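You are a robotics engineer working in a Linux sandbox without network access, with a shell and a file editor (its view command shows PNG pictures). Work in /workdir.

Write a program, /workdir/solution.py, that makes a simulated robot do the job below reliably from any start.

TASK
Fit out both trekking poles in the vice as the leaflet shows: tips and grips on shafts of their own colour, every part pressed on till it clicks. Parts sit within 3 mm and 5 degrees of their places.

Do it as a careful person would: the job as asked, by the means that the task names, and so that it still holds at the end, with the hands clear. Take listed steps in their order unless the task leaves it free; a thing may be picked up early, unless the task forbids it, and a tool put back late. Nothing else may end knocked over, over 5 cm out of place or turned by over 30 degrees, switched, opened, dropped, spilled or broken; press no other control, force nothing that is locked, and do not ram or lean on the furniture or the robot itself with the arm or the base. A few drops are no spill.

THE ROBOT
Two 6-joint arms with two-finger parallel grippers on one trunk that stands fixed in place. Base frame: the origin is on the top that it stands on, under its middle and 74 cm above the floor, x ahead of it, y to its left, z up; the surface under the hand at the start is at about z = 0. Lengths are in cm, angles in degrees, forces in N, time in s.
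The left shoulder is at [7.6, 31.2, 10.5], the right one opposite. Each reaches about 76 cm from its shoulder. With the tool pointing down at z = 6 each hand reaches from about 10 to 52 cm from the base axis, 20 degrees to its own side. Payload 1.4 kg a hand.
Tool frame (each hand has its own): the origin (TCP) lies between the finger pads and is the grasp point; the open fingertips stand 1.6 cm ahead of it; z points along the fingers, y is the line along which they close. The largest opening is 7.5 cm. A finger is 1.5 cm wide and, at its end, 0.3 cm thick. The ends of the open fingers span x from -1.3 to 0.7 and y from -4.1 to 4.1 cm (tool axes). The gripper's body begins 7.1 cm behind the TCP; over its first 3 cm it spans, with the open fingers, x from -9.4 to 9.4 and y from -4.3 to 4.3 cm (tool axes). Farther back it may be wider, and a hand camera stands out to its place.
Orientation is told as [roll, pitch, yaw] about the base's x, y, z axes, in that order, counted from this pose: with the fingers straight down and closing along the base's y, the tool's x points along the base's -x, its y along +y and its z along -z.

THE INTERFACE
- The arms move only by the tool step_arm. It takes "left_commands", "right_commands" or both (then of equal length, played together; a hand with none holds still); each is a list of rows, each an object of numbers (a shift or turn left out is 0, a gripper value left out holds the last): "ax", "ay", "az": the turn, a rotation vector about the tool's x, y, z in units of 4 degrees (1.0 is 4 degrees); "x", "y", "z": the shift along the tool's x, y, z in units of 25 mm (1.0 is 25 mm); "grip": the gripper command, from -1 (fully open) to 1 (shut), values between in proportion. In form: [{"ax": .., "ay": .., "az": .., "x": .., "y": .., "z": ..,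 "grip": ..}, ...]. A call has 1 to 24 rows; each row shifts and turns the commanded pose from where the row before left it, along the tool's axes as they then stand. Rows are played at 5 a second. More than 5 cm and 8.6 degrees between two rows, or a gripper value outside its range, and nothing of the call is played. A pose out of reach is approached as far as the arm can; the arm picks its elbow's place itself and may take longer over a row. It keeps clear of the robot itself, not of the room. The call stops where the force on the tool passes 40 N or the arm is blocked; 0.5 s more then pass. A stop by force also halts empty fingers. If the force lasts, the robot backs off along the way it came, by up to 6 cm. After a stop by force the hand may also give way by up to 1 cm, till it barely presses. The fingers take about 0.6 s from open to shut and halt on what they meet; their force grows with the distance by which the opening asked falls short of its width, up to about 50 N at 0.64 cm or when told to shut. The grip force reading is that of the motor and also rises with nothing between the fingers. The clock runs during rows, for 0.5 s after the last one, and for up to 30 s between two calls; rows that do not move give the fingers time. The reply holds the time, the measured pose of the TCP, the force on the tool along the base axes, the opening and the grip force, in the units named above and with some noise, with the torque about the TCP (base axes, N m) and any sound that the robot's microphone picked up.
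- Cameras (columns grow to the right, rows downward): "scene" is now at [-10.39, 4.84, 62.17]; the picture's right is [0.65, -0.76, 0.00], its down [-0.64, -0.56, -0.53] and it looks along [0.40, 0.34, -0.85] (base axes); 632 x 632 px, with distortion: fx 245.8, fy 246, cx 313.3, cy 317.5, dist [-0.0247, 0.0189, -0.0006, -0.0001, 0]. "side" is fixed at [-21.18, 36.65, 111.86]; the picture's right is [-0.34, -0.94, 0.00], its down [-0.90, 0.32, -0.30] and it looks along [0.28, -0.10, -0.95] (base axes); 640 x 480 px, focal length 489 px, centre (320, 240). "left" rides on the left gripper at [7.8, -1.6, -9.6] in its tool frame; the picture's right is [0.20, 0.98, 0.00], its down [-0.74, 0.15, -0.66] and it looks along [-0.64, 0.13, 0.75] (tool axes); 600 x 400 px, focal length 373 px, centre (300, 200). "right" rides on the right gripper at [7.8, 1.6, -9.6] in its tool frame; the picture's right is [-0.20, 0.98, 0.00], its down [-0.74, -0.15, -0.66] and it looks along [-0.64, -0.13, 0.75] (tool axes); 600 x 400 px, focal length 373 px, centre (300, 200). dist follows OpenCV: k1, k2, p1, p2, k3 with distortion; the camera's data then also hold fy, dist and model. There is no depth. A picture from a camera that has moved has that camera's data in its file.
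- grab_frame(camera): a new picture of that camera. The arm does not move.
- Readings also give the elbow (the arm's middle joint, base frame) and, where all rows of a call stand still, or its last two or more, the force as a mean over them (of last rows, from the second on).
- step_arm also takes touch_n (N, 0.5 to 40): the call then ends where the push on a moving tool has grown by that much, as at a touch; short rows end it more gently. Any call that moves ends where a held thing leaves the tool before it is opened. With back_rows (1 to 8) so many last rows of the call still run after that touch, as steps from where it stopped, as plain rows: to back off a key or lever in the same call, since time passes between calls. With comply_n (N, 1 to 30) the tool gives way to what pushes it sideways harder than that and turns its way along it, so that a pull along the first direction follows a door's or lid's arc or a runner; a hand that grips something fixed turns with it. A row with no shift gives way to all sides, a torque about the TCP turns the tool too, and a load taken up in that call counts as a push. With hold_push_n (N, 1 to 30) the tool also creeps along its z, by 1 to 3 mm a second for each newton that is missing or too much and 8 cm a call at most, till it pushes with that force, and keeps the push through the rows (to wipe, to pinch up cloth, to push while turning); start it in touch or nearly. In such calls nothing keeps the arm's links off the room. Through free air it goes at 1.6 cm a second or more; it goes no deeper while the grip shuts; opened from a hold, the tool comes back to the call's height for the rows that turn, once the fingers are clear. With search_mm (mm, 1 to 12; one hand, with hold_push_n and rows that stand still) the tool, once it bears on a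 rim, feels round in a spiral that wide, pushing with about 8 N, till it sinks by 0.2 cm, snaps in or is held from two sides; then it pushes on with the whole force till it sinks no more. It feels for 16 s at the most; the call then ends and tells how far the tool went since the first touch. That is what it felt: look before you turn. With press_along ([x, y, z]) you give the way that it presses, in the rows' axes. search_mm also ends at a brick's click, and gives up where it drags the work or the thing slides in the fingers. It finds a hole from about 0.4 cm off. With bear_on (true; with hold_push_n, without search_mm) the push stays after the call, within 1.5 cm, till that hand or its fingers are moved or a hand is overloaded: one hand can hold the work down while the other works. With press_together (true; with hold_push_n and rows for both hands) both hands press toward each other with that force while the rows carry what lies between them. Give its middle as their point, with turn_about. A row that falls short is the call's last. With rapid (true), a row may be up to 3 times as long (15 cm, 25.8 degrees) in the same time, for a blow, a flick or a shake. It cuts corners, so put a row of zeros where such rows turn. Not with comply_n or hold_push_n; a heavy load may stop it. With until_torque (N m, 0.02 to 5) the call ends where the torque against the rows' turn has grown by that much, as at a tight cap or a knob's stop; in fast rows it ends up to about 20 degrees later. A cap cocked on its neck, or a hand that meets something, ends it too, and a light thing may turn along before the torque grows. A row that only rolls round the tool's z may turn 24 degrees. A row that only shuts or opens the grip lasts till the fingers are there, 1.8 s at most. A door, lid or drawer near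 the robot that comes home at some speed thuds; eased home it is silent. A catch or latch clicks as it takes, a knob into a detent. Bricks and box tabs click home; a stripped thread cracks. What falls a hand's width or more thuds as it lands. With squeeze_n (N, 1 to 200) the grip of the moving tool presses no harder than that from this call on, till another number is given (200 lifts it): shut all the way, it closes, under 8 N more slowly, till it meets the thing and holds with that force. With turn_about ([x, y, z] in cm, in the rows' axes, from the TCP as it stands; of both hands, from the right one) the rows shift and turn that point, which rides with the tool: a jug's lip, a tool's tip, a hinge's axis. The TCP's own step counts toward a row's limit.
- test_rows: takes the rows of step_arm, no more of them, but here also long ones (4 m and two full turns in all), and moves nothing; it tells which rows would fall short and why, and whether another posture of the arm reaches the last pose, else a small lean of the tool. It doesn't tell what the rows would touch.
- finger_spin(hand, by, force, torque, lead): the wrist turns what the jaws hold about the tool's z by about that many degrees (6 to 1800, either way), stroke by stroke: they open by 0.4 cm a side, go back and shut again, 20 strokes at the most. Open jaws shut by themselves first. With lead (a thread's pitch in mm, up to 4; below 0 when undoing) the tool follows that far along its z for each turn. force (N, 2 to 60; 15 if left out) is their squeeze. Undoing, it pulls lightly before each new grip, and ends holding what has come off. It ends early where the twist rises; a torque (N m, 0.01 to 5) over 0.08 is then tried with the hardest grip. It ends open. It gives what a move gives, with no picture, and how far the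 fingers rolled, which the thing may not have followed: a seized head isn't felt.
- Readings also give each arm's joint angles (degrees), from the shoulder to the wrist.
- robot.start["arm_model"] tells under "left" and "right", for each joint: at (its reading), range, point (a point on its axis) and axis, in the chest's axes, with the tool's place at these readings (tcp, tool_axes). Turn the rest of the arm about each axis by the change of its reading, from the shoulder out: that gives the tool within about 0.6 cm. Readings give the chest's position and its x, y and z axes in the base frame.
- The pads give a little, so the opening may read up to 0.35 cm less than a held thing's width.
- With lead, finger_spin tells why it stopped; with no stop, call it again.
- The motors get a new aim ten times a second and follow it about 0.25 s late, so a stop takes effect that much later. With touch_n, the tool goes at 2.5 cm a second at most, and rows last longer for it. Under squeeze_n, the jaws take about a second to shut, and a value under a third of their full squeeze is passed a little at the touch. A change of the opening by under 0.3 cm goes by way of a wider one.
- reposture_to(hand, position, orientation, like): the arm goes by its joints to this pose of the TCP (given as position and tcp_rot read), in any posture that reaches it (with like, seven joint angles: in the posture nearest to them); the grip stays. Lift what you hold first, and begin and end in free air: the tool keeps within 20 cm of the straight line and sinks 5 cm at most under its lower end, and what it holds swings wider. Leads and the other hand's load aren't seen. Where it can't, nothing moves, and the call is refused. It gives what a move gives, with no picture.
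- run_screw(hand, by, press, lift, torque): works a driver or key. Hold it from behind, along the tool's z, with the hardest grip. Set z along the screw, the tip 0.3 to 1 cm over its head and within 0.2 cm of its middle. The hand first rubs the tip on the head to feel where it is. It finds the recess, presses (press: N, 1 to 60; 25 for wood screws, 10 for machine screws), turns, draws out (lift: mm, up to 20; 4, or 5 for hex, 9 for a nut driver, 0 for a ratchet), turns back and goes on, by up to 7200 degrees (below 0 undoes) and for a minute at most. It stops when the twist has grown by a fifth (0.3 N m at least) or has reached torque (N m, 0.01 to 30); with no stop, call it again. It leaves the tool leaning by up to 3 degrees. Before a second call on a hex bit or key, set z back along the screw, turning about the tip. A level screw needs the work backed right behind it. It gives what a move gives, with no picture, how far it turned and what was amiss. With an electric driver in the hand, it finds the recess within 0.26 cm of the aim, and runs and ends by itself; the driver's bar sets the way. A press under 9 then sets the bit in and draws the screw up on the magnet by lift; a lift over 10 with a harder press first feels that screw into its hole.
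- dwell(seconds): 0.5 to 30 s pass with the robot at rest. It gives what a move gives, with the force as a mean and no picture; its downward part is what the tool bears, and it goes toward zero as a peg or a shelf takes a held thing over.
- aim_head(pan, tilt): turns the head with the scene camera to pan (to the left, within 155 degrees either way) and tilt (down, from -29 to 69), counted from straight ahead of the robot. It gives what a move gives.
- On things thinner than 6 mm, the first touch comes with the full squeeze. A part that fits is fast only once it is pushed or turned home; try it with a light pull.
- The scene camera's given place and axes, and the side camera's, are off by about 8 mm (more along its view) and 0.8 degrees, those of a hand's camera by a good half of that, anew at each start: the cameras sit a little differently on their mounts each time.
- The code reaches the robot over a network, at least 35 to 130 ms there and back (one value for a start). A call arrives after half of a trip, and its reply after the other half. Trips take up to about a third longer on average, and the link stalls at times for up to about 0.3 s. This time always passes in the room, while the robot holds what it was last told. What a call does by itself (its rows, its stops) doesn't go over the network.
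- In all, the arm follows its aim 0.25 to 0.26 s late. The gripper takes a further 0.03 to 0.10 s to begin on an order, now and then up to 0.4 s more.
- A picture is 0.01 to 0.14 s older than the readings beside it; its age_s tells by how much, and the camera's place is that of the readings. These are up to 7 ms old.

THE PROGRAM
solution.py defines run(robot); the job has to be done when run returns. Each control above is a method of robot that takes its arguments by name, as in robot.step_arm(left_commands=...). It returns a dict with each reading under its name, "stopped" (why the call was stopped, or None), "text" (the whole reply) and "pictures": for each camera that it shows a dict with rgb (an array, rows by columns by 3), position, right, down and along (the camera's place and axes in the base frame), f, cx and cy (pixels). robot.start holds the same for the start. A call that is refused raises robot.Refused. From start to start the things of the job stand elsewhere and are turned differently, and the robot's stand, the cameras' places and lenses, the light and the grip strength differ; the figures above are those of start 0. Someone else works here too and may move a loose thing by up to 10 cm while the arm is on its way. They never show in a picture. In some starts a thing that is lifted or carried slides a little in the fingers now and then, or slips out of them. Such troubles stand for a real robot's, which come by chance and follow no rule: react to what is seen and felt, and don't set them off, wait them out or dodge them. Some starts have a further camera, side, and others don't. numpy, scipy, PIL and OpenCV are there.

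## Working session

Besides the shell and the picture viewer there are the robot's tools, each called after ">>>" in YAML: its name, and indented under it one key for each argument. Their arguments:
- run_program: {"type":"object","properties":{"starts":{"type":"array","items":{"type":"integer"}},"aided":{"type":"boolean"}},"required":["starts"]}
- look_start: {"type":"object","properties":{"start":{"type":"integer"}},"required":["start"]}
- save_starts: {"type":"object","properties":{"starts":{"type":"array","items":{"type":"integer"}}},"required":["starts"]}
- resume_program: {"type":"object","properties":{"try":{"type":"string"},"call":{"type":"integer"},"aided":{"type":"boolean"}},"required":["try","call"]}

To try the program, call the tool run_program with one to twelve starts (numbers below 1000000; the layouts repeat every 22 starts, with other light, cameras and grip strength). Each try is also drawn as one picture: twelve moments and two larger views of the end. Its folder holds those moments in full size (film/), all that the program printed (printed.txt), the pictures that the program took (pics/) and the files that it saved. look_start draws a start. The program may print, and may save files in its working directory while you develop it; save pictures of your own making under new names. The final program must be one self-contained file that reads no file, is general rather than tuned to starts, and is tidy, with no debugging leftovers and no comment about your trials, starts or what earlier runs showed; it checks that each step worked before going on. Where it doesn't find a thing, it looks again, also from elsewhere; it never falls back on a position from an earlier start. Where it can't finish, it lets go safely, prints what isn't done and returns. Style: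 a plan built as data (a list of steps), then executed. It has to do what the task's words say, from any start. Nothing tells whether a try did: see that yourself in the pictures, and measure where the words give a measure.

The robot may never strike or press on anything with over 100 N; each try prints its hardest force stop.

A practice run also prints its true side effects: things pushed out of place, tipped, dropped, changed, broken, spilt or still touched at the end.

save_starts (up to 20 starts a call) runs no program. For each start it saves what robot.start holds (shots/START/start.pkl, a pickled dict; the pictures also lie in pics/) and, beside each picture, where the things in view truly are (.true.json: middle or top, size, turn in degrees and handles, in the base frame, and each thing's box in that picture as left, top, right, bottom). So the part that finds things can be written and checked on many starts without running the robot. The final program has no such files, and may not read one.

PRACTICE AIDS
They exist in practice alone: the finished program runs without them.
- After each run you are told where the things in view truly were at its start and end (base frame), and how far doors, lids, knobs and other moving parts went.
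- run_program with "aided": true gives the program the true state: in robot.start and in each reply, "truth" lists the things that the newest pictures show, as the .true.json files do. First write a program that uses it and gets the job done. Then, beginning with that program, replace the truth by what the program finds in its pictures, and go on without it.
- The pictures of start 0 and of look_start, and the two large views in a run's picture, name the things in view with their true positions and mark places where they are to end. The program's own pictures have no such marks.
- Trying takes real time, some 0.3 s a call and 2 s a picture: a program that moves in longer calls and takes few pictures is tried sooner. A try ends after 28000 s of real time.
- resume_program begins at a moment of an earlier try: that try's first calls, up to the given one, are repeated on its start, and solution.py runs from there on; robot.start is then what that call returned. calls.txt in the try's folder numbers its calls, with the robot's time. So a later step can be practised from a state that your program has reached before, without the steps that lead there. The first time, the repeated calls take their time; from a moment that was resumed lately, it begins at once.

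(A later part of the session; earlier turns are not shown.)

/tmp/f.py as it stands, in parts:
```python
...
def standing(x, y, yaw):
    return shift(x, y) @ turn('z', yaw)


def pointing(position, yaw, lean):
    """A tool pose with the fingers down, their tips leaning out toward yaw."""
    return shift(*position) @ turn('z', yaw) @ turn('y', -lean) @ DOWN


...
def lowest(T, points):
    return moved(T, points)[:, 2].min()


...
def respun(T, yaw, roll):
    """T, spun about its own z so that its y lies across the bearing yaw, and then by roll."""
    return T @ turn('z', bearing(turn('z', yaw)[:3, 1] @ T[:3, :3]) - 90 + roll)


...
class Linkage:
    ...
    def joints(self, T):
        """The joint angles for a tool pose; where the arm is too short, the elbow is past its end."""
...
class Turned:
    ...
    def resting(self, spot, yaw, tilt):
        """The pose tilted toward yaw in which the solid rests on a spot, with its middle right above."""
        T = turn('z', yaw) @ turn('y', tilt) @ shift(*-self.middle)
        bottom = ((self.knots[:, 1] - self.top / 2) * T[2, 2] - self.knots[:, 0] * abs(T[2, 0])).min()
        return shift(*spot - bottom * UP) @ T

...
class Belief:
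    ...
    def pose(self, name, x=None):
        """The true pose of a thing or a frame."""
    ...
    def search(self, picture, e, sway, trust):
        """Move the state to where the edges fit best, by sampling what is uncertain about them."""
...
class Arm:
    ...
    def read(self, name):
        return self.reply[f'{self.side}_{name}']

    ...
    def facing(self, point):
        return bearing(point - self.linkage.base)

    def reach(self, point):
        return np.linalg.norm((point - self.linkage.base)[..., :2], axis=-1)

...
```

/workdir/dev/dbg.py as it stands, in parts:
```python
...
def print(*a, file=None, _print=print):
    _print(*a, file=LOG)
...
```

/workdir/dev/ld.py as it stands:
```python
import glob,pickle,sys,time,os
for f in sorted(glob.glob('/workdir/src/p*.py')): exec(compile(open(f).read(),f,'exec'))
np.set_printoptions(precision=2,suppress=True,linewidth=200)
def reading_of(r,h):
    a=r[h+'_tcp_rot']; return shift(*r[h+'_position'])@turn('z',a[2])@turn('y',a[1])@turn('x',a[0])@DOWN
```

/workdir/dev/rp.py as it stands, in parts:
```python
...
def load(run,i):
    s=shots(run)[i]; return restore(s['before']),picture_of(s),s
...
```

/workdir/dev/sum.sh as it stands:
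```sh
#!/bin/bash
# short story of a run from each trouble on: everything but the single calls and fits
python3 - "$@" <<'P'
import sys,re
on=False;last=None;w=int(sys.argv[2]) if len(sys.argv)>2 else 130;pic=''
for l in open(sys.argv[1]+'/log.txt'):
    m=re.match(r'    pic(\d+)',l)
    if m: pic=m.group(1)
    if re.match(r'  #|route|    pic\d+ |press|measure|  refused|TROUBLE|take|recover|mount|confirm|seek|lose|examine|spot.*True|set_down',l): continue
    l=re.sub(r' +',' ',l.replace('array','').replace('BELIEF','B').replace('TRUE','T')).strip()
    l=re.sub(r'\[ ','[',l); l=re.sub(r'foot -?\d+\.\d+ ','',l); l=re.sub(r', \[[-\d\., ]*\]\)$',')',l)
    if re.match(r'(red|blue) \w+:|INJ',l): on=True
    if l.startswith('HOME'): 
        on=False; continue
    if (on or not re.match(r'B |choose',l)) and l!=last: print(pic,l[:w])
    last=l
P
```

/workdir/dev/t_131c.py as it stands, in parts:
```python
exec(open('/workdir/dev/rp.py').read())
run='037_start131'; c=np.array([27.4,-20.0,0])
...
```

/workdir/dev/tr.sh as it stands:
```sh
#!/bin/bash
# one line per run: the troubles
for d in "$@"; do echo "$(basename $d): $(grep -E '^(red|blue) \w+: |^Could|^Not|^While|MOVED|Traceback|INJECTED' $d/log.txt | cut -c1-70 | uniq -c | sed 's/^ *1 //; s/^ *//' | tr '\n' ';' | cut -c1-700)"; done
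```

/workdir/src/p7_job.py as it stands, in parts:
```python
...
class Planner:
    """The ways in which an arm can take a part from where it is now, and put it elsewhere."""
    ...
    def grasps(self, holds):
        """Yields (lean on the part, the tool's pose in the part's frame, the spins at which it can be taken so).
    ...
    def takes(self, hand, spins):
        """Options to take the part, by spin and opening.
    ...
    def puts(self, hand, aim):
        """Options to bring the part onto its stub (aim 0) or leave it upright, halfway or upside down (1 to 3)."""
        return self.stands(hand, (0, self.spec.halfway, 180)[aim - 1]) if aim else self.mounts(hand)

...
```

>>> run_program:
  starts: [132,134,136,139,141,143,145,152]
  aided: true

```text
start 132: the program ran to its end; ended at 1148 s after 996 calls; force stops 0; side effects: none; picture: runs/039_start132/film.png
truly, at the start (base frame, cm): red pole tip middle [8.2, 52.4, 4.6], turned -105.0 degrees; mud basket middle [15.0, 56.8, 1.8], turned -105.0 degrees; rubber foot middle [8.8, 58.4, 2.8], turned -105.0 degrees; red pole grip middle [14.4, 50.7, 7.0], turned -105.0 degrees; grip cap middle [3.2, 56.3, 2.0], turned -105.0 degrees; blue pole tip middle [17.2, -1.8, 4.6], turned -70.0 degrees; mud basket middle [24.4, -5.6, 1.8], turned -70.0 degrees; rubber foot middle [18.3, -7.8, 2.8], turned -70.0 degrees; blue pole grip middle [23.3, 0.4, 7.0], turned -70.0 degrees; grip cap middle [12.6, -6.1, 2.0], turned -70.0 degrees; leaflet middle [37.2, 34.2, 13.3], turned -86.0 degrees; left peg board middle [9.9, 55.0, 1.3], turned -105.0 degrees; right peg board middle [19.2, -4.3, 1.3], turned -70.0 degrees
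truly, at the end (base frame, cm): red pole tip middle [16.0, 36.5, 9.4], turned 92.0 degrees; mud basket middle [16.0, 36.5, 7.8], turned 126.0 degrees; rubber foot middle [16.0, 36.5, 12.4], turned -130.0 degrees; red pole grip middle [16.0, 27.5, 10.5], turned -171.0 degrees; grip cap middle [16.0, 27.5, 16.5], turned 147.0 degrees; blue pole tip middle [16.1, 18.4, 9.4], turned -6.0 degrees; mud basket middle [16.0, 18.5, 7.8], turned -84.0 degrees; rubber foot middle [16.2, 18.4, 12.4], turned -60.0 degrees; blue pole grip middle [16.0, 9.5, 10.5], turned -74.0 degrees; grip cap middle [16.0, 9.5, 16.5], turned -54.0 degrees; left peg board middle [9.9, 55.0, 1.3], turned -105.0 degrees; leaflet middle [37.2, 34.2, 13.3], turned -86.0 degrees

start 134: the program ran to its end; ended at 567 s after 486 calls; force stops 0; side effects: none; picture: runs/039_start134/film.png
truly, at the start (base frame, cm): red pole tip middle [8.0, 48.5, 4.6], turned -67.0 degrees; mud basket middle [10.7, 56.1, 1.8], turned -67.0 degrees; rubber foot middle [4.7, 53.6, 2.8], turned -67.0 degrees; red pole grip middle [13.9, 51.0, 7.0], turned -67.0 degrees; grip cap middle [1.6, 48.5, 2.0], turned -67.0 degrees; blue pole tip middle [20.3, -4.5, 4.6], turned -91.0 degrees; mud basket middle [25.8, -10.6, 1.8], turned -91.0 degrees; rubber foot middle [19.3, -10.5, 2.8], turned -91.0 degrees; blue pole grip middle [26.8, -4.6, 7.0], turned -91.0 degrees; grip cap middle [14.5, -6.9, 2.0], turned -91.0 degrees; leaflet middle [42.8, 31.8, 13.3], turned -97.0 degrees; right peg board middle [21.3, -7.5, 1.3], turned -91.0 degrees; left peg board middle [7.7, 51.6, 1.3], turned -67.0 degrees
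truly, at the end (base frame, cm): red pole tip middle [16.0, 36.5, 9.4], turned 177.0 degrees; mud basket middle [16.0, 36.5, 7.8], turned -100.0 degrees; rubber foot middle [16.0, 36.5, 12.4], turned -128.0 degrees; red pole grip middle [16.0, 27.5, 10.5], turned -142.0 degrees; grip cap middle [16.0, 27.5, 16.5], turned -138.0 degrees; blue pole tip middle [16.1, 18.4, 9.5], turned -2.0 degrees; mud basket middle [16.0, 18.5, 7.9], turned -75.0 degrees; rubber foot middle [16.1, 18.3, 12.5], turned -51.0 degrees; blue pole grip middle [16.0, 9.5, 10.5], turned -95.0 degrees; grip cap middle [16.0, 9.5, 16.5], turned -77.0 degrees; left peg board middle [7.7, 51.6, 1.3], turned -67.0 degrees; leaflet middle [42.8, 31.8, 13.3], turned -97.0 degrees

start 136: the program ran to its end; ended at 503 s after 435 calls; force stops 0; side effects: none; picture: runs/039_start136/film.png
truly, at the start (base frame, cm): red pole tip middle [7.5, 47.5, 4.6], turned -94.0 degrees; mud basket middle [13.4, 53.1, 1.8], turned -94.0 degrees; rubber foot middle [6.9, 53.5, 2.8], turned -94.0 degrees; red pole grip middle [14.0, 47.1, 7.0], turned -94.0 degrees; grip cap middle [1.9, 50.3, 2.0], turned -94.0 degrees; blue pole tip middle [22.2, -8.1, 4.6], turned -84.0 degrees; mud basket middle [28.3, -13.5, 1.8], turned -84.0 degrees; rubber foot middle [21.9, -14.2, 2.8], turned -84.0 degrees; blue pole grip middle [28.7, -7.4, 7.0], turned -84.0 degrees; grip cap middle [16.7, -11.3, 2.0], turned -84.0 degrees; leaflet middle [39.8, 23.0, 13.3], turned -91.0 degrees; right peg board middle [23.5, -11.0, 1.3], turned -84.0 degrees; left peg board middle [8.7, 50.4, 1.3], turned -94.0 degrees
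truly, at the end (base frame, cm): red pole tip middle [16.0, 36.5, 9.4], turned 179.0 degrees; mud basket middle [16.0, 36.5, 7.8], turned -102.0 degrees; rubber foot middle [15.9, 36.5, 12.4], turned -125.0 degrees; red pole grip middle [16.0, 27.5, 10.5], turned -136.0 degrees; grip cap middle [16.0, 27.5, 16.5], turned 132.0 degrees; blue pole tip middle [16.0, 18.5, 9.4], turned 5.0 degrees; mud basket middle [16.0, 18.5, 7.8], turned -27.0 degrees; rubber foot middle [16.1, 18.4, 12.4], turned -61.0 degrees; blue pole grip middle [16.0, 9.5, 10.5], turned -89.0 degrees; grip cap middle [16.0, 9.5, 16.5], turned -72.0 degrees; left peg board middle [8.9, 50.5, 1.3], turned -94.0 degrees; leaflet middle [39.8, 23.0, 13.3], turned -91.0 degrees

start 139: the program ran to its end; ended at 857 s after 667 calls; force stops 0; side effects: none; picture: runs/039_start139/film.png
truly, at the start (base frame, cm): red pole tip middle [24.4, 8.3, 4.6], turned -107.0 degrees; mud basket middle [31.4, 12.5, 1.8], turned -107.0 degrees; rubber foot middle [25.2, 14.3, 2.8], turned -107.0 degrees; red pole grip middle [30.7, 6.4, 7.0], turned -107.0 degrees; grip cap middle [19.6, 12.3, 2.0], turned -107.0 degrees; blue pole tip middle [11.4, -46.9, 4.6], turned -110.0 degrees; mud basket middle [14.5, -54.4, 1.8], turned -110.0 degrees; rubber foot middle [8.4, -52.2, 2.8], turned -110.0 degrees; blue pole grip middle [17.5, -49.0, 7.0], turned -110.0 degrees; grip cap middle [5.1, -47.3, 2.0], turned -110.0 degrees; leaflet middle [40.1, -29.3, 13.3], turned -99.0 degrees; left peg board middle [26.2, 10.9, 1.3], turned -107.0 degrees; right peg board middle [11.3, -50.0, 1.3], turned -110.0 degrees
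truly, at the end (base frame, cm): red pole tip middle [16.1, -3.4, 9.4], turned 105.0 degrees; mud basket middle [16.0, -3.5, 7.8], turned 144.0 degrees; rubber foot middle [16.1, -3.3, 12.4], turned -97.0 degrees; red pole grip middle [16.0, -12.5, 10.5], turned -103.0 degrees; grip cap middle [16.0, -12.5, 16.5], turned -119.0 degrees; blue pole tip middle [16.1, -21.5, 9.4], turned 77.0 degrees; mud basket middle [16.0, -21.5, 7.8], turned 12.0 degrees; rubber foot middle [16.2, -21.4, 12.4], turned -108.0 degrees; blue pole grip middle [16.0, -30.5, 10.5], turned -61.0 degrees; grip cap middle [16.0, -30.5, 16.5], turned 6.0 degrees; leaflet middle [40.1, -29.3, 13.3], turned -99.0 degrees; right peg board middle [11.3, -50.0, 1.3], turned -110.0 degrees; left peg board middle [26.2, 10.9, 1.3], turned -107.0 degrees

start 141: the program ran to its end; ended at 564 s after 453 calls; force stops 0; side effects: none; picture: runs/039_start141/film.png
truly, at the start (base frame, cm): red pole tip middle [11.3, 54.1, 4.6], turned -72.0 degrees; mud basket middle [14.7, 61.5, 1.8], turned -72.0 degrees; rubber foot middle [8.5, 59.5, 2.8], turned -72.0 degrees; red pole grip middle [17.5, 56.0, 7.0], turned -72.0 degrees; grip cap middle [5.0, 54.6, 2.0], turned -72.0 degrees; blue pole tip middle [24.4, -5.6, 4.6], turned -125.0 degrees; mud basket middle [25.5, -13.6, 1.8], turned -125.0 degrees; rubber foot middle [20.1, -9.9, 2.8], turned -125.0 degrees; blue pole grip middle [29.7, -9.3, 7.0], turned -125.0 degrees; grip cap middle [18.2, -4.3, 2.0], turned -125.0 degrees; leaflet middle [38.4, 29.1, 13.3], turned -99.0 degrees; right peg board middle [23.5, -8.6, 1.3], turned -125.0 degrees; left peg board middle [11.3, 57.2, 1.3], turned -72.0 degrees
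truly, at the end (base frame, cm): red pole tip middle [16.0, 36.5, 9.4], turned -161.0 degrees; mud basket middle [16.0, 36.5, 7.8], turned -82.0 degrees; rubber foot middle [16.0, 36.5, 12.4], turned -126.0 degrees; red pole grip middle [16.0, 27.5, 10.5], turned -127.0 degrees; grip cap middle [16.0, 27.5, 16.5], turned 180.0 degrees; blue pole tip middle [16.0, 18.5, 9.4], turned -7.0 degrees; mud basket middle [16.0, 18.5, 7.8], turned -38.0 degrees; rubber foot middle [16.1, 18.4, 12.4], turned -102.0 degrees; blue pole grip middle [16.0, 9.5, 10.5], turned -130.0 degrees; grip cap middle [16.0, 9.5, 16.5], turned -126.0 degrees; leaflet middle [38.4, 29.1, 13.3], turned -99.0 degrees; left peg board middle [11.4, 57.2, 1.3], turned -72.0 degrees

start 143: the program ran to its end; ended at 645 s after 544 calls; force stops 0; side effects: none; picture: runs/039_start143/film.png
truly, at the start (base frame, cm): red pole tip middle [6.8, 50.8, 4.6], turned -61.0 degrees; mud basket middle [8.6, 58.7, 1.8], turned -61.0 degrees; rubber foot middle [2.9, 55.5, 2.8], turned -61.0 degrees; red pole grip middle [12.4, 54.0, 7.0], turned -61.0 degrees; grip cap middle [0.5, 50.1, 2.0], turned -61.0 degrees; blue pole tip middle [16.4, -5.3, 4.6], turned -93.0 degrees; mud basket middle [21.5, -11.6, 1.8], turned -93.0 degrees; rubber foot middle [15.0, -11.3, 2.8], turned -93.0 degrees; blue pole grip middle [22.8, -5.7, 7.0], turned -93.0 degrees; grip cap middle [10.4, -7.5, 2.0], turned -93.0 degrees; leaflet middle [43.6, 13.2, 13.3], turned -89.0 degrees; right peg board middle [17.2, -8.4, 1.3], turned -93.0 degrees; left peg board middle [6.1, 53.9, 1.3], turned -61.0 degrees
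truly, at the end (base frame, cm): red pole tip middle [16.0, 36.5, 9.4], turned 172.0 degrees; mud basket middle [16.0, 36.5, 7.8], turned -107.0 degrees; rubber foot middle [16.0, 36.5, 12.4], turned -125.0 degrees; red pole grip middle [16.0, 27.5, 10.5], turned -136.0 degrees; grip cap middle [16.0, 27.5, 16.5], turned 152.0 degrees; blue pole tip middle [16.0, 18.5, 9.4], turned -6.0 degrees; mud basket middle [16.0, 18.5, 7.8], turned -158.0 degrees; rubber foot middle [16.0, 18.4, 12.4], turned -64.0 degrees; blue pole grip middle [16.0, 9.5, 10.5], turned -92.0 degrees; grip cap middle [16.0, 9.5, 16.5], turned -82.0 degrees; left peg board middle [6.1, 53.9, 1.3], turned -61.0 degrees; leaflet middle [43.6, 13.2, 13.3], turned -89.0 degrees

start 145: the program ran to its end; ended at 880 s after 660 calls; force stops 0; side effects: none; picture: runs/039_start145/film.png
truly, at the start (base frame, cm): red pole tip middle [8.7, 49.3, 4.6], turned -72.0 degrees; mud basket middle [12.1, 56.7, 1.8], turned -72.0 degrees; rubber foot middle [5.9, 54.7, 2.8], turned -72.0 degrees; red pole grip middle [14.9, 51.3, 7.0], turned -72.0 degrees; grip cap middle [2.4, 49.9, 2.0], turned -72.0 degrees; blue pole tip middle [18.7, -5.8, 4.6], turned -98.0 degrees; mud basket middle [23.3, -12.6, 1.8], turned -98.0 degrees; rubber foot middle [16.9, -11.6, 2.8], turned -98.0 degrees; blue pole grip middle [25.2, -6.8, 7.0], turned -98.0 degrees; grip cap middle [12.6, -7.5, 2.0], turned -98.0 degrees; leaflet middle [43.6, 35.7, 13.3], turned -105.0 degrees; right peg board middle [19.3, -8.9, 1.3], turned -98.0 degrees; left peg board middle [8.8, 52.5, 1.3], turned -72.0 degrees
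truly, at the end (base frame, cm): red pole tip middle [15.9, 36.5, 9.4], turned 173.0 degrees; mud basket middle [16.0, 36.5, 7.8], turned -83.0 degrees; rubber foot middle [15.9, 36.5, 12.4], turned -133.0 degrees; red pole grip middle [16.0, 27.5, 10.5], turned -128.0 degrees; grip cap middle [16.0, 27.5, 16.5], turned -47.0 degrees; blue pole tip middle [16.1, 18.4, 9.5], turned -8.0 degrees; mud basket middle [16.0, 18.5, 7.9], turned -82.0 degrees; rubber foot middle [16.1, 18.4, 12.5], turned -73.0 degrees; blue pole grip middle [16.0, 9.5, 10.5], turned -101.0 degrees; grip cap middle [16.0, 9.5, 16.5], turned -79.0 degrees; left peg board middle [8.8, 52.5, 1.3], turned -72.0 degrees; leaflet middle [43.6, 35.7, 13.3], turned -105.0 degrees

start 152: the program ran to its end; ended at 930 s after 761 calls; force stops 0; side effects: none; picture: runs/039_start152/film.png
truly, at the start (base frame, cm): red pole tip middle [21.9, 3.3, 4.6], turned -105.0 degrees; mud basket middle [28.7, 7.7, 1.8], turned -105.0 degrees; rubber foot middle [22.5, 9.3, 2.8], turned -105.0 degrees; red pole grip middle [28.2, 1.6, 7.0], turned -105.0 degrees; grip cap middle [16.9, 7.2, 2.0], turned -105.0 degrees; blue pole tip middle [2.4, -53.8, 4.6], turned -87.0 degrees; mud basket middle [8.2, -59.5, 1.8], turned -87.0 degrees; rubber foot middle [1.7, -59.8, 2.8], turned -87.0 degrees; blue pole grip middle [8.9, -53.4, 7.0], turned -87.0 degrees; grip cap middle [-3.3, -56.5, 2.0], turned -87.0 degrees; leaflet middle [39.9, -33.2, 13.3], turned -82.0 degrees; left peg board middle [23.6, 5.9, 1.3], turned -105.0 degrees; right peg board middle [3.6, -56.7, 1.3], turned -87.0 degrees
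truly, at the end (base frame, cm): red pole tip middle [16.0, -13.5, 9.5], turned -167.0 degrees; mud basket middle [16.0, -13.5, 7.9], turned -85.0 degrees; rubber foot middle [22.5, 9.3, 2.8], turned -105.0 degrees; red pole grip middle [28.2, 1.6, 7.0], turned -105.0 degrees; grip cap middle [16.9, 7.2, 2.0], turned -105.0 degrees; blue pole tip middle [16.0, -31.5, 9.4], turned 94.0 degrees; mud basket middle [24.3, -66.3, 0.8], turned 81.0 degrees; rubber foot middle [1.7, -59.8, 2.8], turned -87.0 degrees; blue pole grip middle [8.9, -53.4, 7.0], turned -87.0 degrees; grip cap middle [-3.3, -56.5, 2.0], turned -87.0 degrees; leaflet middle [39.9, -33.2, 13.3], turned -82.0 degrees; left peg board middle [23.6, 5.9, 1.3], turned -105.0 degrees; right peg board middle [3.6, -56.7, 1.3], turned -87.0 degrees
```

```bash
cd /workdir && cat src/p*.py > solution.py; dev/tr.sh runs/039* | cut -c1-560; for d in runs/039*; do echo $d $(grep -c TIGHT $d/log.txt) $(grep TIGHT $d/log.txt | awk '{print $4}' | sort -n | head -3) views $(grep -c evidence $d/log.txt); done; dev/sum.sh runs/039_start152 130 | grep -v "^[0-9]* \(next\|NONE\|lift\|TIGHT\)" | uniq | head -60
```

```text
039_start132: INJECTED DROP at row 3;red basket: it has slipped out of the fingers;INJECTED DROP at row 0;red foot: it has slipped out of the fingers;
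039_start134: INJECTED DROP at row 2;red basket: it has slipped out of the fingers;blue foot: the blue foot has been moved;INJECTED DROP at row 1;red cap: it has slipped out of the fingers;
039_start136: INJECTED DROP at row 1;red foot: it has slipped out of the fingers;INJECTED DROP at row 1;red cap: it has slipped out of the fingers;
039_start139: INJECTED DROP at row 4;red tip: it has slipped out of the fingers;INJECTED DROP at row 1;red foot: it has slipped out of the fingers;INJECTED DROP at row 5;blue foot: it has slipped out of the fingers;INJECTED DROP at row 0;red cap: it has slipped out of the fingers;
039_start141: INJECTED DROP at row 3;red basket: it has slipped out of the fingers;INJECTED DROP at row 0;blue foot: it has slipped out of the fingers;INJECTED DROP at row 1;red cap: it has slipped out of the fingers;
039_start143: INJECTED DROP at row 7;2 blue basket: it has slipped out of the fingers;INJECTED DROP at row 1;blue cap: it has slipped out of the fingers;
039_start145: INJECTED DROP at row 1;red cap: it has slipped out of the fingers;INJECTED DROP at row 2;blue cap: it has slipped out of the fingers;blue cap: there is no clear way;blue cap: it has slipped out of the fingers;
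039_start152: INJECTED DROP at row 3;blue tip: it has slipped out of the fingers;INJECTED DROP at row 0;blue basket: it has slipped out of the fingers;6 blue basket: it did not click;Could not fit the blue basket: it cannot be brought onto its stub.;Not done: fit the blue basket, fit the red foot, fit the blue foot, fi;
runs/039_start132 0 views 5
runs/039_start134 0 views 4
runs/039_start136 0 views 2
runs/039_start139 0 views 5
runs/039_start141 0 views 2
runs/039_start143 0 views 8
runs/039_start145 2 1.24 1.29 views 9
runs/039_start152 0 views 3
 DROPS {'blue tip': 1, 'blue basket': 3, 'red foot': 3, 'blue cap': 4}
18 INJECTED DROP at row 3
18 blue tip: it has slipped out of the fingers
21 patches [([2.71, -54.81, 1. ])]
22 B blue tip [2.82 -53.64 4.58] tilt 0.0 T ([2.4, -53.7, 4.6], 0)
22 choose blue tip right lean -0 hold 3.3 twist -112 roll 0
26 B blue tip [2.76 -53.77 7.58] tilt 0.2 T ([2.4, -53.8, 7.6], 0)
29 B blue tip [16.38 -31.26 9.31] tilt 0.2 T ([16.0, -31.5, 9.4], 0)
30 choose red basket right lean 0 hold 2.1 twist -21 roll 0
31 choose red basket right lean -0 hold 2.1 twist -21 roll 0
37 B red basket [29. 7.97 4.72] tilt 1.6 T ([28.8, 7.7, 4.7], 1)
41 B red basket [16.31 -13.33 7.93] tilt 0.1 T ([16.0, -13.5, 7.9], 1)
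42 choose blue basket right lean 10 hold 2.0 twist -28 roll 0
47 B blue basket [8.63 -59.28 4.73] tilt 0.5 T ([8.2, -59.4, 4.6], 1)
47 INJECTED DROP at row 0
47 blue basket: it has slipped out of the fingers
49 patches [([28.93, -50. , 0. ])]
51 patches [([28.93, -50.25, 0. ])]
52 B blue basket [28.98 -50.71 0.91] tilt 179.9 T ([28.7, -51.0, 0.8], 180)
52 choose blue basket right lean -155 hold -0.3 twist 35 roll 0
56 B blue basket [29.11 -50.67 3.89] tilt 179.5 T ([28.7, -51.0, 3.8], 179)
58 B blue basket [24.57 -62.84 0.79] tilt 179.8 T ([24.2, -63.3, 0.8], 180)
59 B blue basket [24.52 -63. 0.87] tilt 179.5 T ([24.2, -63.3, 0.8], 180)
59 choose blue basket right lean -160 hold -0.3 twist -0 roll 0
63 B blue basket [24.68 -63.01 3.71] tilt 179.0 T ([24.2, -63.4, 3.6], 179)
65 B blue basket [24.58 -62.78 0.79] tilt 179.7 T ([24.2, -63.2, 0.8], 180)
66 B blue basket [24.64 -62.85 0.85] tilt 179.7 T ([24.2, -63.2, 0.8], 180)
66 choose blue basket right lean -160 hold -0.3 twist -0 roll 0
70 B blue basket [24.85 -62.84 3.74] tilt 179.4 T ([24.4, -63.2, 3.7], 179)
72 B blue basket [24.54 -62.75 0.79] tilt 179.7 T ([24.2, -63.3, 0.8], 180)
73 B blue basket [24.62 -62.87 0.83] tilt 179.8 T ([24.2, -63.3, 0.8], 180)
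73 choose blue basket right lean 180 hold -0.1 twist -0 roll 0
77 B blue basket [24.56 -62.99 3.61] tilt 179.8 T ([24.2, -63.3, 3.5], 180)
79 B blue basket [24.53 -62.68 0.83] tilt 179.8 T ([24.2, -63.1, 0.8], 180)
80 B blue basket [24.58 -62.67 0.87] tilt 179.9 T ([24.2, -63.1, 0.8], 180)
80 choose blue basket right lean -140 hold -0.2 twist -0 roll 0
85 B blue basket [24.5 -62.79 3.61] tilt 179.5 T ([24.2, -63.1, 3.6], 180)
87 B blue basket [24.62 -62.69 0.72] tilt 179.7 T ([24.2, -63.2, 0.9], 179)
88 B blue basket [24.61 -62.83 0.8 ] tilt 179.4 T ([24.2, -63.2, 0.9], 179)
88 choose blue basket right lean -140 hold -0.2 twist -0 roll 0
93 B blue basket [24.64 -62.87 3.76] tilt 179.3 T ([24.2, -63.3, 3.8], 179)
95 B blue basket [24.62 -62.61 0.7 ] tilt 179.9 T ([24.2, -63.3, 0.8], 180)
96 B blue basket [24.62 -62.81 0.79] tilt 179.5 T ([24.2, -63.3, 0.8], 180)
96 choose blue basket right lean -160 hold -0.3 twist -0 roll 0
100 B blue basket [24.68 -62.88 3.82] tilt 179.3 T ([24.2, -63.3, 3.8], 179)
102 B blue basket [24.55 -62.71 0.82] tilt 179.9 T ([24.2, -63.3, 0.8], 180)
103 B blue basket [24.6 -62.78 0.85] tilt 179.9 T ([24.2, -63.3, 0.8], 180)
103 choose blue basket right lean -145 hold -0.2 twist -0 roll 0
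107 B blue basket [24.59 -62.85 3.78] tilt 179.3 T ([24.2, -63.3, 3.8], 179)
109 B blue basket [24.54 -62.65 0.8 ] tilt 179.9 T ([24.3, -63.3, 0.8], 180)
110 B blue basket [24.6 -62.79 0.82] tilt 179.6 T ([24.3, -63.3, 0.8], 180)
110 choose blue basket right lean 180 hold -0.1 twist -0 roll 0
114 B blue basket [24.63 -62.85 3.72] tilt 179.9 T ([24.3, -63.2, 3.7], 179)
116 B blue basket [24.66 -65.61 0.85] tilt 179.9 T ([24.3, -66.1, 0.8], 180)
117 B blue basket [24.73 -65.74 0.88] tilt 179.4 T ([24.3, -66.1, 0.8], 180)
117 choose blue basket right lean -160 hold -0.3 twist -0 roll 0
123 B blue basket [24.75 -65.78 3.8 ] tilt 179.3 T ([24.3, -66.1, 3.7], 178)
125 B blue basket [24.63 -65.6 0.79] tilt 179.9 T ([24.3, -66.2, 0.8], 180)
126 B blue basket [24.86 -65.64 0.67] tilt 1.7 T ([24.3, -66.2, 0.8], 180)
126 choose blue basket right lean 15 hold 2.0 twist 0 roll 0
```

```bash
cd /workdir && awk '/pic52 /{p=1} /pic67 /{p=0} p' runs/039_start152/log.txt | grep -v "shading" | uniq -c | cut -c1-175 | head -90; dev/sum.sh runs/039_start152 130 | grep -v "^[0-9]* \(next\|NONE\|lift\|TIGHT\)" | uniq | sed -n 61,100p; grep "pic12[56] " runs/039_start152/log.txt | cut -c1-130
```

```text
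      1     pic52 part  [ 0.12  0.03 -0.02 -0.01  0.28  0.01] ok 0.99 n=78 
      1     pic52 part  [ 0.22 -0.03  0.24 -0.3  -0.28  0.01] ok 0.95 n=81 
      1     pic52 vice  [0. 0. 0. 0. 0. 0.] FAILED 0.00 n=0 
      1     pic52 red   [ 0. -0.  0.  0.  0. -0.] FAILED 0.00 n=0 
      1     pic52 blue  [0. 0. 0. 0. 0. 0.] FAILED 0.00 n=0 
      1     BELIEF blue basket [ 28.98 -50.71   0.91] foot 1.71 tilt 179.9 TRUE ([28.7, -51.0, 0.8], 180, [0.0, 1.6])
      1 route [6.49 3.79]
      1 route [ 6.49 10.    4.39]
      1 choose blue basket right lean -155 hold -0.3 twist 35 roll 0
      1   #198 t=263 R 1 rows  grip -0.71 [ 24.32 -46.56   6.39] F [-0.6  1.9 -1.1] w 6.42 0.0 
      1 route [6.39 3.79]
      1   #199 t=265 R 5 rows   [ 28.19 -50.63   3.78] F [-1.3  2.1  0.1] w 6.42 0.0 
      1     pic53 part  [ 0.04 -0.01 -0.01 -0.07  0.05 -0.04] ok 0.85 n=105 
      1   #201 t=266 R 2 rows {'touch_n': 15}  [ 27.99 -50.62   2.73] F [1.5 0.6 1.1] w 6.42 0.2 
      1     pic54 part  [-0.    0.    0.03  0.    0.09 -0.01] ok 0.85 n=110 
      1   #203 t=267 R 2 rows {'touch_n': 15}  [ 28.09 -50.6    1.72] F [0.  0.2 0.7] w 6.42 0.0 
      1     pic55 part  [-0.02 -0.05  0.02 -0.01  0.03 -0.07] ok 0.87 n=119 
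      1   #205 t=269 R 1 rows  grip 1.00 [ 28.13 -50.62   1.67] F [-1.2 -0.5 -0.4] w 4.73 53.1 
      1   #206 t=271 R 7 rows   [ 28.2  -50.6    4.64] F [ 0.2  1.  -2. ] w 4.73 52.6 
      1     pic56 part  [-0.08  0.02 -0.02 -0.34  0.05  0.  ] ok 0.86 n=88 
      1     BELIEF blue basket [ 29.11 -50.67   3.89] foot 4.69 tilt 179.5 TRUE ([28.7, -51.0, 3.8], 179, [2.9, 4.6])
      3 NONE allowed
      1 route [4.71 4.34]
      1 set_down blue basket
      1     pic57 part  [ 0.    0.   -0.01 -0.08  0.07  0.  ] ok 0.87 n=87 
      1 route [4.73 4.34]
      1   #210 t=275 R 14 rows   [ 23.98 -61.98   4.29] F [-1.3  0.9  0. ] w 4.73 52.8 
      1     pic58 part  [ 0.   -0.   -0.   -0.    0.05  0.  ] ok 0.87 n=87 
      1   #212 t=278 R 10 rows {'touch_n': 12}  [ 23.94 -62.21   2.33] F [ 1.1 -0.9  0.5] w 4.73 53.3 
      1   #213 t=279 R 3 rows {'touch_n': 6}  [ 24.04 -62.28   1.84] F [ 0.9 -1.6  2.7] w 4.73 53.5 
      1   #214 t=280 R 1 rows  grip -0.71 [ 24.05 -62.26   1.81] F [ 0.4 -0.4 -0.5] w 6.36 0.0 
      1   #215 t=281 R 2 rows   [ 24.11 -62.23   3.14] F [ 0.8 -0.1  0. ] w 6.36 0.0 
      1     BELIEF blue basket [ 24.57 -62.84   0.79] foot 1.59 tilt 179.8 TRUE ([24.2, -63.3, 0.8], 180, [0.0, 1.6])
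      1 take blue basket
      1 confirm blue basket
      1 route [ 3.14 22.  ]
      2 route [3.14 6.94]
      1   #217 t=284 R 13 rows   [ 22.69 -60.01   7.06] F [-1.6  2.6  0.2] w 6.36 0.1 
      1     pic59 part  [ 0.06  0.16 -0.08  0.38 -0.03  0.03] ok 0.91 n=90 
      1     pic59 part  [ 0.02  0.23  0.06 -1.29 -1.16  0.03] ok 0.83 n=98 
      1     pic59 vice  [0. 0. 0. 0. 0. 0.] FAILED 0.00 n=0 
      1     pic59 red   [ 0.  0.  0.  0.  0. -0.] FAILED 0.00 n=0 
      1     pic59 blue  [0. 0. 0. 0. 0. 0.] FAILED 0.00 n=0 
      1     BELIEF blue basket [ 24.52 -63.     0.87] foot 1.67 tilt 179.5 TRUE ([24.2, -63.3, 0.8], 180, [0.0, 1.6])
      1 route [7.1  4.03]
      1 route [7.1  4.45]
      1 choose blue basket right lean -160 hold -0.3 twist -0 roll 0
      1   #221 t=288 R 1 rows  grip -0.71 [ 22.71 -60.01   7.06] F [0.  0.9 0.1] w 6.36 0.0 
      1 route [7.06 4.03]
      1   #222 t=292 R 12 rows   [ 24.13 -62.4    3.98] F [1.1 0.  0.7] w 6.36 0.1 
      1     pic60 part  [-0.05  0.04 -0.04 -0.47 -0.44  0.13] ok 0.87 n=104 
      1   #224 t=293 R 2 rows {'touch_n': 15}  [ 23.93 -62.39   3.09] F [-1.   1.9  0.2] w 6.36 0.3 
      1     pic61 part  [ 0.03 -0.    0.03 -0.06  0.03 -0.04] ok 0.85 n=110 
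      1   #226 t=294 R 2 rows {'touch_n': 15}  [ 24.01 -62.34   1.98] F [-0.8 -0.2  0.2] w 6.36 0.1 
      1     pic62 part  [-0.1  -0.04  0.02  0.05  0.07 -0.05] ok 0.87 n=114 
      1   #228 t=296 R 1 rows  grip 1.00 [ 24.06 -62.36   1.93] F [ 0.4  0.4 -0.1] w 4.75 53.2 
      1   #229 t=297 R 6 rows   [ 24.18 -62.3    4.77] F [ 1.2 -1.5 -0.7] w 4.75 53.4 
      1     pic63 part  [-0.07  0.03 -0.05  0.81 -0.27  0.  ] ok 0.85 n=82 
      1     BELIEF blue basket [ 24.68 -63.01   3.71] foot 4.51 tilt 179.0 TRUE ([24.2, -63.4, 3.6], 179, [2.8, 4.5])
      3 NONE allowed
      1 route [4.82 4.4 ]
      1 set_down blue basket
      1     pic64 part  [ 0.01  0.02 -0.01  0.35  0.1  -0.  ] ok 0.86 n=83 
      1 route [4.81 4.39]
      1   #233 t=299 R 3 rows   [ 23.94 -62.03   4.45] F [ 1.2 -0.6  0.3] w 4.75 53.4 
      1     pic65 part  [ 0.    0.01 -0.01  0.12  0.07  0.  ] ok 0.86 n=83 
      1   #235 t=302 R 11 rows {'touch_n': 12}  [ 23.94 -61.99   2.58] F [ 0.5  0.4 -0.4] w 4.75 53.0 
      1   #236 t=304 R 5 rows {'touch_n': 6}  [ 24.03 -62.25   1.88] F [ 0.3 -1.7  5. ] w 4.75 53.1 
      1   #237 t=305 R 1 rows  grip -0.71 [ 24.18 -62.18   1.96] F [-0.1  1.3  1.4] w 6.32 0.1 
      1   #238 t=306 R 2 rows   [ 24.13 -62.19   3.16] F [-0.6  2.5 -1.8] w 6.37 0.1 
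      1     BELIEF blue basket [ 24.58 -62.78   0.79] foot 1.59 tilt 179.7 TRUE ([24.2, -63.2, 0.8], 180, [0.0, 1.6])
      1 take blue basket
      1 confirm blue basket
      1 route [ 3.16 22.  ]
      2 route [3.16 6.94]
      1   #240 t=310 R 12 rows   [ 22.78 -59.95   7.02] F [-1.3  1.4 -0.7] w 6.37 0.1 
      1     pic66 part  [-0.08  0.08 -0.07  0.1  -0.17 -0.  ] ok 0.88 n=91 
      1     pic66 part  [-0.13  0.13  0.09 -1.33 -1.37  0.  ] ok 0.85 n=98 
      1     pic66 vice  [0. 0. 0. 0. 0. 0.] FAILED 0.00 n=0 
      1     pic66 red   [ 0. -0.  0.  0. -0.  0.] FAILED 0.00 n=0 
      1     pic66 blue  [ 0. -0.  0.  0.  0.  0.] FAILED 0.00 n=0 
      1     BELIEF blue basket [ 24.64 -62.85   0.85] foot 1.65 tilt 179.7 TRUE ([24.2, -63.2, 0.8], 180, [0.0, 1.6])
      1 route [7.04 3.99]
      1 route [7.04 4.45]
      1 choose blue basket right lean -160 hold -0.3 twist -0 roll 0
      1   #244 t=314 R 1 rows  grip -0.71 [ 22.8  -59.96   7.03] F [-1.5  1.3 -0.6] w 6.37 0.1 
      1 route [7.03 3.99]
      1   #245 t=317 R 12 rows   [ 24.14 -62.36   3.94] F [ 1.1 -1.5 -0.3] w 6.37 0.1 
133 B blue basket [24.65 -65.67 2.72] tilt 1.0 T ([24.3, -66.1, 3.1], 179)
139 holds_fast blue basket
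139 blue basket: it did not click
142 holds_fast blue basket
142 blue basket: it did not click
148 holds_fast blue basket
148 blue basket: it did not click
150 B blue basket [24.64 -62.75 0.68] tilt 0.2 T ([24.3, -63.3, 0.8], 180)
151 B blue basket [24.62 -62.78 0.77] tilt 179.4 T ([24.3, -63.3, 0.8], 180)
151 choose blue basket right lean -140 hold -0.2 twist -0 roll 0
155 B blue basket [24.48 -62.99 3.75] tilt 179.4 T ([24.2, -63.5, 3.7], 180)
157 B blue basket [24.53 -62.65 0.74] tilt 179.8 T ([24.2, -63.3, 0.8], 180)
158 B blue basket [24.55 -62.76 0.81] tilt 179.6 T ([24.2, -63.3, 0.8], 180)
158 choose blue basket right lean -160 hold -0.3 twist -0 roll 0
162 B blue basket [24.63 -62.93 3.53] tilt 179.4 T ([24.3, -63.4, 3.5], 179)
164 B blue basket [24.52 -62.66 0.74] tilt 179.6 T ([24.3, -63.2, 0.8], 180)
165 B blue basket [24.68 -62.77 0.8 ] tilt 179.9 T ([24.3, -63.2, 0.8], 180)
165 choose blue basket right lean -140 hold -0.2 twist -0 roll 0
169 B blue basket [24.65 -62.73 3.75] tilt 179.4 T ([24.3, -63.2, 3.7], 180)
171 B blue basket [24.51 -62.66 0.75] tilt 179.9 T ([24.2, -63.3, 0.8], 180)
172 B blue basket [24.53 -62.79 0.8 ] tilt 179.8 T ([24.2, -63.3, 0.8], 180)
172 choose blue basket right lean -160 hold -0.3 twist -0 roll 0
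176 B blue basket [24.61 -62.93 3.71] tilt 179.6 T ([24.2, -63.4, 3.7], 180)
178 B blue basket [24.53 -62.68 0.77] tilt 179.7 T ([24.2, -63.3, 0.8], 180)
179 B blue basket [24.7 -62.7 0.62] tilt 1.2 T ([24.2, -63.3, 0.8], 180)
179 choose blue basket right lean 10 hold 2.0 twist -0 roll 0
183 B blue basket [24.81 -62.7 3.24] tilt 0.9 T ([24.4, -63.1, 3.6], 178)
188 holds_fast blue basket
188 blue basket: it did not click
192 holds_fast blue basket
192 blue basket: it did not click
196 holds_fast blue basket
196 blue basket: it did not click
198 B blue basket [24.66 -65.62 0.71] tilt 0.2 T ([24.3, -66.1, 0.8], 180)
199 B blue basket [24.82 -65.67 0.79] tilt 179.7 T ([24.3, -66.1, 0.8], 180)
199 choose blue basket right lean -170 hold -0.2 twist -0 roll 0
203 B blue basket [24.62 -65.67 3.66] tilt 179.5 T ([24.3, -66.1, 3.7], 179)
205 B blue basket [24.67 -65.64 0.76] tilt 179.9 T ([24.3, -66.2, 0.8], 180)
206 B blue basket [24.73 -65.68 0.81] tilt 179.8 T ([24.3, -66.2, 0.8], 180)
206 choose blue basket right lean -165 hold -0.3 twist -0 roll 0
    pic125 part  [ 0.01 -0.   -0.01 -0.19  0.04 -0.  ] ok 0.84 n=83 
    pic125 shading 0.62
    pic126 part  [-0.23  0.08 -0.08  0.41 -0.68 -0.01] ok 0.75 n=99 
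    pic126 shading 0.15
    pic126 part  [-0.41  0.16  0.13 -1.14 -1.47  0.  ] ok 0.77 n=109 
    pic126 shading 0.41
    pic126 vice  [ 0.  0.  0.  0.  0. -0.] FAILED 0.00 n=0 
    pic126 red   [-0.  0.  0.  0.  0. -0.] FAILED 0.00 n=0 
    pic126 blue  [0. 0. 0. 0. 0. 0.] FAILED 1.00 n=22 
```

```bash
cd /workdir && grep -n -A3 "'basket': Turned" src/p3_bench.py; grep -n -A22 "def resting" src/p2_solids.py; grep -n -A24 "def shading" src/p4_pictures.py; for d in runs/0[23]*; do [ -f $d/log.txt ] && grep -h -E "BELIEF (red|blue) basket|^choose (red|blue) basket" $d/log.txt | python3 -c "
import sys,re
o=[]
for l in sys.stdin:
    if l.startswith('choose'): o.append('c'+re.search(r'lean (\S+)',l).group(1))
    else:
        m=re.search(r'\], (\d+),',l); o.append(m.group(1) if m else '?')
if any(x.isdigit() and int(x)>100 for x in o): print('$d',' '.join(o)[:260])
"; done
```

```text
26:        'basket': Turned('black', (0.82, 0), (1.25, 0), (1.25, 0.2), (2.51, 0.84), (2.52, 1.22), (1.25, 0.7),
27-                         (1.25, 1.6), (0.82, 1.6), (0.82, 0)),
28-        'foot': Turned('grey', (0, 2, 'hollow'), (0.55, 2, 'hollow'), (0.55, 0), (0.92, 0), (1.11, 2.19), (1.27, 2.39),
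29-                       (1.27, 3.32), (1.09, 3.61), (0, 3.61)),
30:    def resting(self, spot, yaw, tilt):
31-        """The pose tilted toward yaw in which the solid rests on a spot, with its middle right above."""
32-        T = turn('z', yaw) @ turn('y', tilt) @ shift(*-self.middle)
33-        bottom = ((self.knots[:, 1] - self.top / 2) * T[2, 2] - self.knots[:, 0] * abs(T[2, 0])).min()
34-        return shift(*spot - bottom * UP) @ T
35-
36-    def width(self, height):
37-        """The greatest width within a finger's breadth of a height."""
38-        return 2 * np.hypot(*self.cloud[np.abs(self.cloud[:, 2] - height) < 1.3, :2].T).max()
39-
40-    def hit(self, eye, rays):
41-        """Distance, paint and normal where rays from the eye first meet the solid."""
42-        (r0, z0), (dr, dz) = self.knots[:-1].T, np.diff(self.knots, axis=0).T
43-        flat = np.abs(dz) < 1e-4
44-        slope = dr / np.where(flat, 1, dz)
45-        at_eye, rate = r0 + slope * (eye[2] - z0), slope * rays[:, 2:]
46-        a = (rays[:, :2] ** 2).sum(1)[:, None] - rate ** 2
47-        b = (rays[:, :2] @ eye[:2])[:, None] - at_eye * rate
48-        c = eye[:2] @ eye[:2] - at_eye ** 2
49-        with np.errstate(invalid='ignore', divide='ignore'):
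50-            t = np.where(flat, (z0 - eye[2]) / rays[:, 2:], (-b - np.sign(dz) * np.sqrt(b * b - a * c)) / a)
51-            r = np.hypot(eye[0] + t * rays[:, :1], eye[1] + t * rays[:, 1:2])
52-            share = np.where(flat, (r - r0) / dr, (eye[2] + t * rays[:, 2:] - z0) / dz)
125:    def shading(self, camera, solids, index):
126-        """How well light and dark within the outline of a solid go with its form, from -1 to 1."""
127-        (shape, T), eye = solids[index], camera[:3, 3]
128-        uv = self.project(camera, moved(T, shape.cloud))
129-        uv = grid(*(np.linspace(low, high, 32) for low, high in zip(uv.min(0), uv.max(0))))
130-        rays = self.rays(camera, uv)
131-        inside = np.uint8((cast(solids, eye, rays)[1] == index) & self.shows(uv)).reshape(32, 32)
132-        inside = np.flatnonzero(cv2.erode(inside, np.ones((5, 5), np.uint8), borderValue=0))
133-        if len(inside) < 40:
134-            return 0
135-        _, paint, normal = shape.hit(moved(inverse(T), eye), rays[inside] @ T[:3, :3])
136-        wanted = tone(RGB[paint])[:, 0] + (normal @ T[:3, :3].T * (0.25 * UP - 0.2 * rays[inside])).sum(1)
137-        seen = sample(self.tones, uv[inside, None])[:, 0, 0]
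138-        return unit(wanted - wanted.mean()) @ unit(seen - seen.mean())
139-
140-    def agreement(self, edges, uv, blur):
141-        """How well the edges would match, were they at uv (candidates by edges by 2)."""
142-        if blur not in self.blurred:
143-            self.blurred[blur] = cv2.GaussianBlur(self.tones, (0, 0), blur)
144-        image, off = self.blurred[blur], edges['normal'] * (1.3 * blur + 0.7)
145-        return likeness(sample(image, uv + off) - sample(image, uv - off), 0.8 * edges['want']).mean(1)
146-
147-    def locate(self, edges, reach):
148-        """The offset of each edge along its normal, and how well it matches there."""
149-        s = np.arange(-2 * reach - 8, 2 * reach + 9) / 2
runs/027_start61 c10 c10 1 0 c-0 c0 1 180 c-0 180 180 180 c-135 180 0 0 c15 1 0
runs/029_start74 c0 c-0 3 1 c10 c10 1 180 c-135 179 0 0 c0 0 1
runs/039_start132 c0 c0 0 180 c-160 179 180 180 c-155 180 180 180 c-175 179 180 180 c-145 180 180 180 c-170 179 180 180 c-145 179 180 180 c-160 179 180 180 c-170 179 180 180 c-160 180 180 180 c-145 180 180 180 c170 179 180 180 c-145 179 180 180 c-150 179 180 180 c-155 180 180 1
runs/039_start143 c0 c-0 0 0 0 c-0 1 1 c5 c-0 1 180 c-135 180 0 0 c5 1 0 c5 1 1
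runs/039_start152 c0 c-0 1 1 c10 c10 1 180 c-155 179 180 180 c-160 179 180 180 c-160 179 180 180 c180 180 180 180 c-140 180 179 179 c-140 179 180 180 c-160 179 180 180 c-145 179 180 180 c180 179 180 180 c-160 178 180 180 c15 179 180 180 c-140 180 180 180 c-160 179 180 180 c-140
```

```bash
cd /workdir && cat > dev/t_152.py <<'E'
exec(open('/workdir/dev/rp.py').read())
for run,i,part in (('039_start152',60,'blue basket'),('039_start152',53,'blue basket'),('039_start132',45,'red basket')):
    B,pic,s=load(run,i); print(run,B.things[part].frame,B.rests['part'][0],B.pose(part)[:3,2:].T)
    for a in B.arms.values(): a.resting=a.linkage.joints(standing(*a.linkage.base[:2],42*a.linkage.sign)@pointing((29,0,22),0,15))
    for arm in B.arms.values():
        if arm.reach(B.pose(part)[:3,3])>60: continue
        P=Planner(arm,part); print(arm.side,arm.reach(B.pose(part)[:3,3]),[ (round(c),s[:2].round()) for c,s in P.spots[:6]])
        for lean,hand,spins in P.grasps(P.spec.holds):
            if not -155<lean<-120: continue
            t=next(P.takes(hand,spins),None); p=[next(P.puts(hand,aim),None) for aim in (2,3)]
            tool=respun(P.source,arm.facing(P.middle),0)@hand; q=arm.linkage.joints(tool)
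            T=P.shape.resting(np.zeros(3),0,-80)@hand
            print(lean,'take',t and round(t[0]),q.round(),'puts',[o and (round(o[0]),o[2][:2,3].round()) for o in p],'fall',round(0.7-lowest(T,arm.body.corners),1),round(.1-lowest(T,arm.body.tips),1))
E
OMP_NUM_THREADS=1 python3 dev/t_152.py; dev/sum.sh runs/039_start132 110 | grep -E "basket" | sed -n '1,8p;50,66p'
```

```text
039_start152 part base [[  0.    -0.01  -1.  ]
 [ 24.51 -62.99   1.67]]
right 37.82920704138844 [(7, array([ 25., -63.])), (7, array([ 25., -66.])), (7, array([ 24., -36.])), (8, array([ 28., -66.])), (8, array([ 24., -33.])), (8, array([ 24., -39.]))]
-150 take 0 [-61.  10. 122.  18.  90.   0.] puts [None, (7, array([ 25., -63.]))] fall 4.5 -1.8
-145 take 0 [-61.   6. 128.  11.  90.   0.] puts [None, (7, array([ 25., -63.]))] fall 3.6 -1.7
-140 take 0 [-61.   4. 133.   3.  90.  -0.] puts [None, (7, array([ 25., -63.]))] fall 2.7 -1.7
-135 take 13 [-61.   2. 139.  -6.  90.  -0.] puts [None, (19, array([ 25., -63.]))] fall 1.7 -1.7
-130 take None [-61.   0. 144. -15.  90.  -0.] puts [(40, array([ 24., -63.])), (32, array([ 25., -63.]))] fall 0.8 -1.6
039_start152 part base [[ -0.     0.    -1.  ]
 [ 28.98 -50.71   1.71]]
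right 30.937504137961678 [(7, array([ 25., -63.])), (7, array([ 25., -66.])), (7, array([ 24., -36.])), (8, array([ 28., -66.])), (8, array([ 24., -33.])), (8, array([ 24., -39.]))]
-150 take 1 [-42.  -5. 136.  18.  90.   0.] puts [None, (7, array([ 25., -63.]))] fall 4.5 -1.8
-145 take 1 [-42.  -8. 142.  12.  90.   0.] puts [None, (7, array([ 25., -63.]))] fall 3.6 -1.7
-140 take 2 [-42. -12. 147.   5.  90.   0.] puts [None, (7, array([ 25., -63.]))] fall 2.7 -1.7
-135 take 11 [-42. -15. 152.  -2.  90.   0.] puts [None, (19, array([ 25., -63.]))] fall 1.7 -1.7
-130 take None [-42. -17. 157. -10.  90.   0.] puts [(40, array([ 24., -63.])), (32, array([ 25., -63.]))] fall 0.8 -1.6
039_start132 part base [[-0.    0.   -1.  ]
 [21.88 74.35  1.57]]
left 47.10205780651725 [(7, array([28., 68.])), (7, array([31., 68.])), (7, array([19., 71.])), (7, array([37., 65.])), (7, array([22., 71.])), (7, array([25., 71.]))]
-150 take 0 [-70.  29.  96.  26.  90.  -0.] puts [None, (9, array([22., 74.]))] fall 4.5 -1.8
-145 take 0 [-70.  25. 103.  17.  90.  -0.] puts [None, (9, array([22., 74.]))] fall 3.6 -1.7
-140 take 1 [-70.  22. 110.   8.  90.  -0.] puts [None, (10, array([22., 74.]))] fall 2.7 -1.7
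-135 take 13 [-70.  20. 116.  -1.  90.  -0.] puts [None, (20, array([19., 71.]))] fall 1.7 -1.7
-130 take None [-70.  19. 122. -10.  90.  -0.] puts [(51, array([27., 66.])), (33, array([19., 71.]))] fall 0.8 -1.6
 DROPS {'red basket': 2, 'red foot': 3}
28 red basket: it has slipped out of the fingers
38 B red basket [23.35 34.84 0.88] tilt 178.3 T ([23.1, 34.5, 0.8], 180)
38 choose red basket left lean -160 hold -0.3 twist -56 roll 0
42 B red basket [23.39 34.76 3.81] tilt 179.2 T ([23.2, 34.5, 3.7], 179)
44 B red basket [21.87 74.35 0.77] tilt 179.8 T ([21.0, 74.3, 0.8], 180)
45 B red basket [21.86 74.47 0.83] tilt 179.6 T ([21.0, 74.3, 0.8], 180)
45 choose red basket left lean -155 hold -0.3 twist -0 roll 0
134 B red basket [24.88 74.12 0.92] tilt 179.9 T ([24.3, 74.5, 0.8], 180)
135 B red basket [24.99 74.38 0.93] tilt 179.7 T ([24.3, 74.5, 0.8], 180)
135 choose red basket left lean -150 hold -0.3 twist -0 roll 0
142 B red basket [24.93 74.48 3.69] tilt 179.4 T ([24.3, 74.5, 3.6], 179)
144 B red basket [24.81 74.11 0.94] tilt 180.0 T ([24.1, 74.3, 0.8], 180)
145 B red basket [24.86 74.1 0.92] tilt 179.7 T ([24.1, 74.3, 0.8], 180)
145 choose red basket left lean -155 hold -0.3 twist -0 roll 0
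151 B red basket [24.92 74.17 3.68] tilt 179.8 T ([24.1, 74.3, 3.6], 180)
153 B red basket [24.73 74.04 0.86] tilt 179.9 T ([24.0, 74.2, 0.8], 180)
154 B red basket [24.72 74.11 0.88] tilt 179.5 T ([24.0, 74.2, 0.8], 180)
154 choose red basket left lean -150 hold -0.3 twist -0 roll 0
161 B red basket [24.75 74.1 3.68] tilt 178.6 T ([24.0, 74.1, 3.7], 178)
163 B red basket [24.8 74. 0.83] tilt 179.8 T ([24.0, 74.2, 0.8], 180)
164 B red basket [24.79 74.07 0.84] tilt 179.7 T ([24.0, 74.2, 0.8], 180)
164 choose red basket left lean -170 hold -0.2 twist -0 roll 0
169 B red basket [24.8 74.23 3.68] tilt 179.4 T ([24.0, 74.3, 3.7], 179)
171 B red basket [24.8 74.03 0.89] tilt 179.9 T ([24.1, 74.1, 0.8], 180)
```

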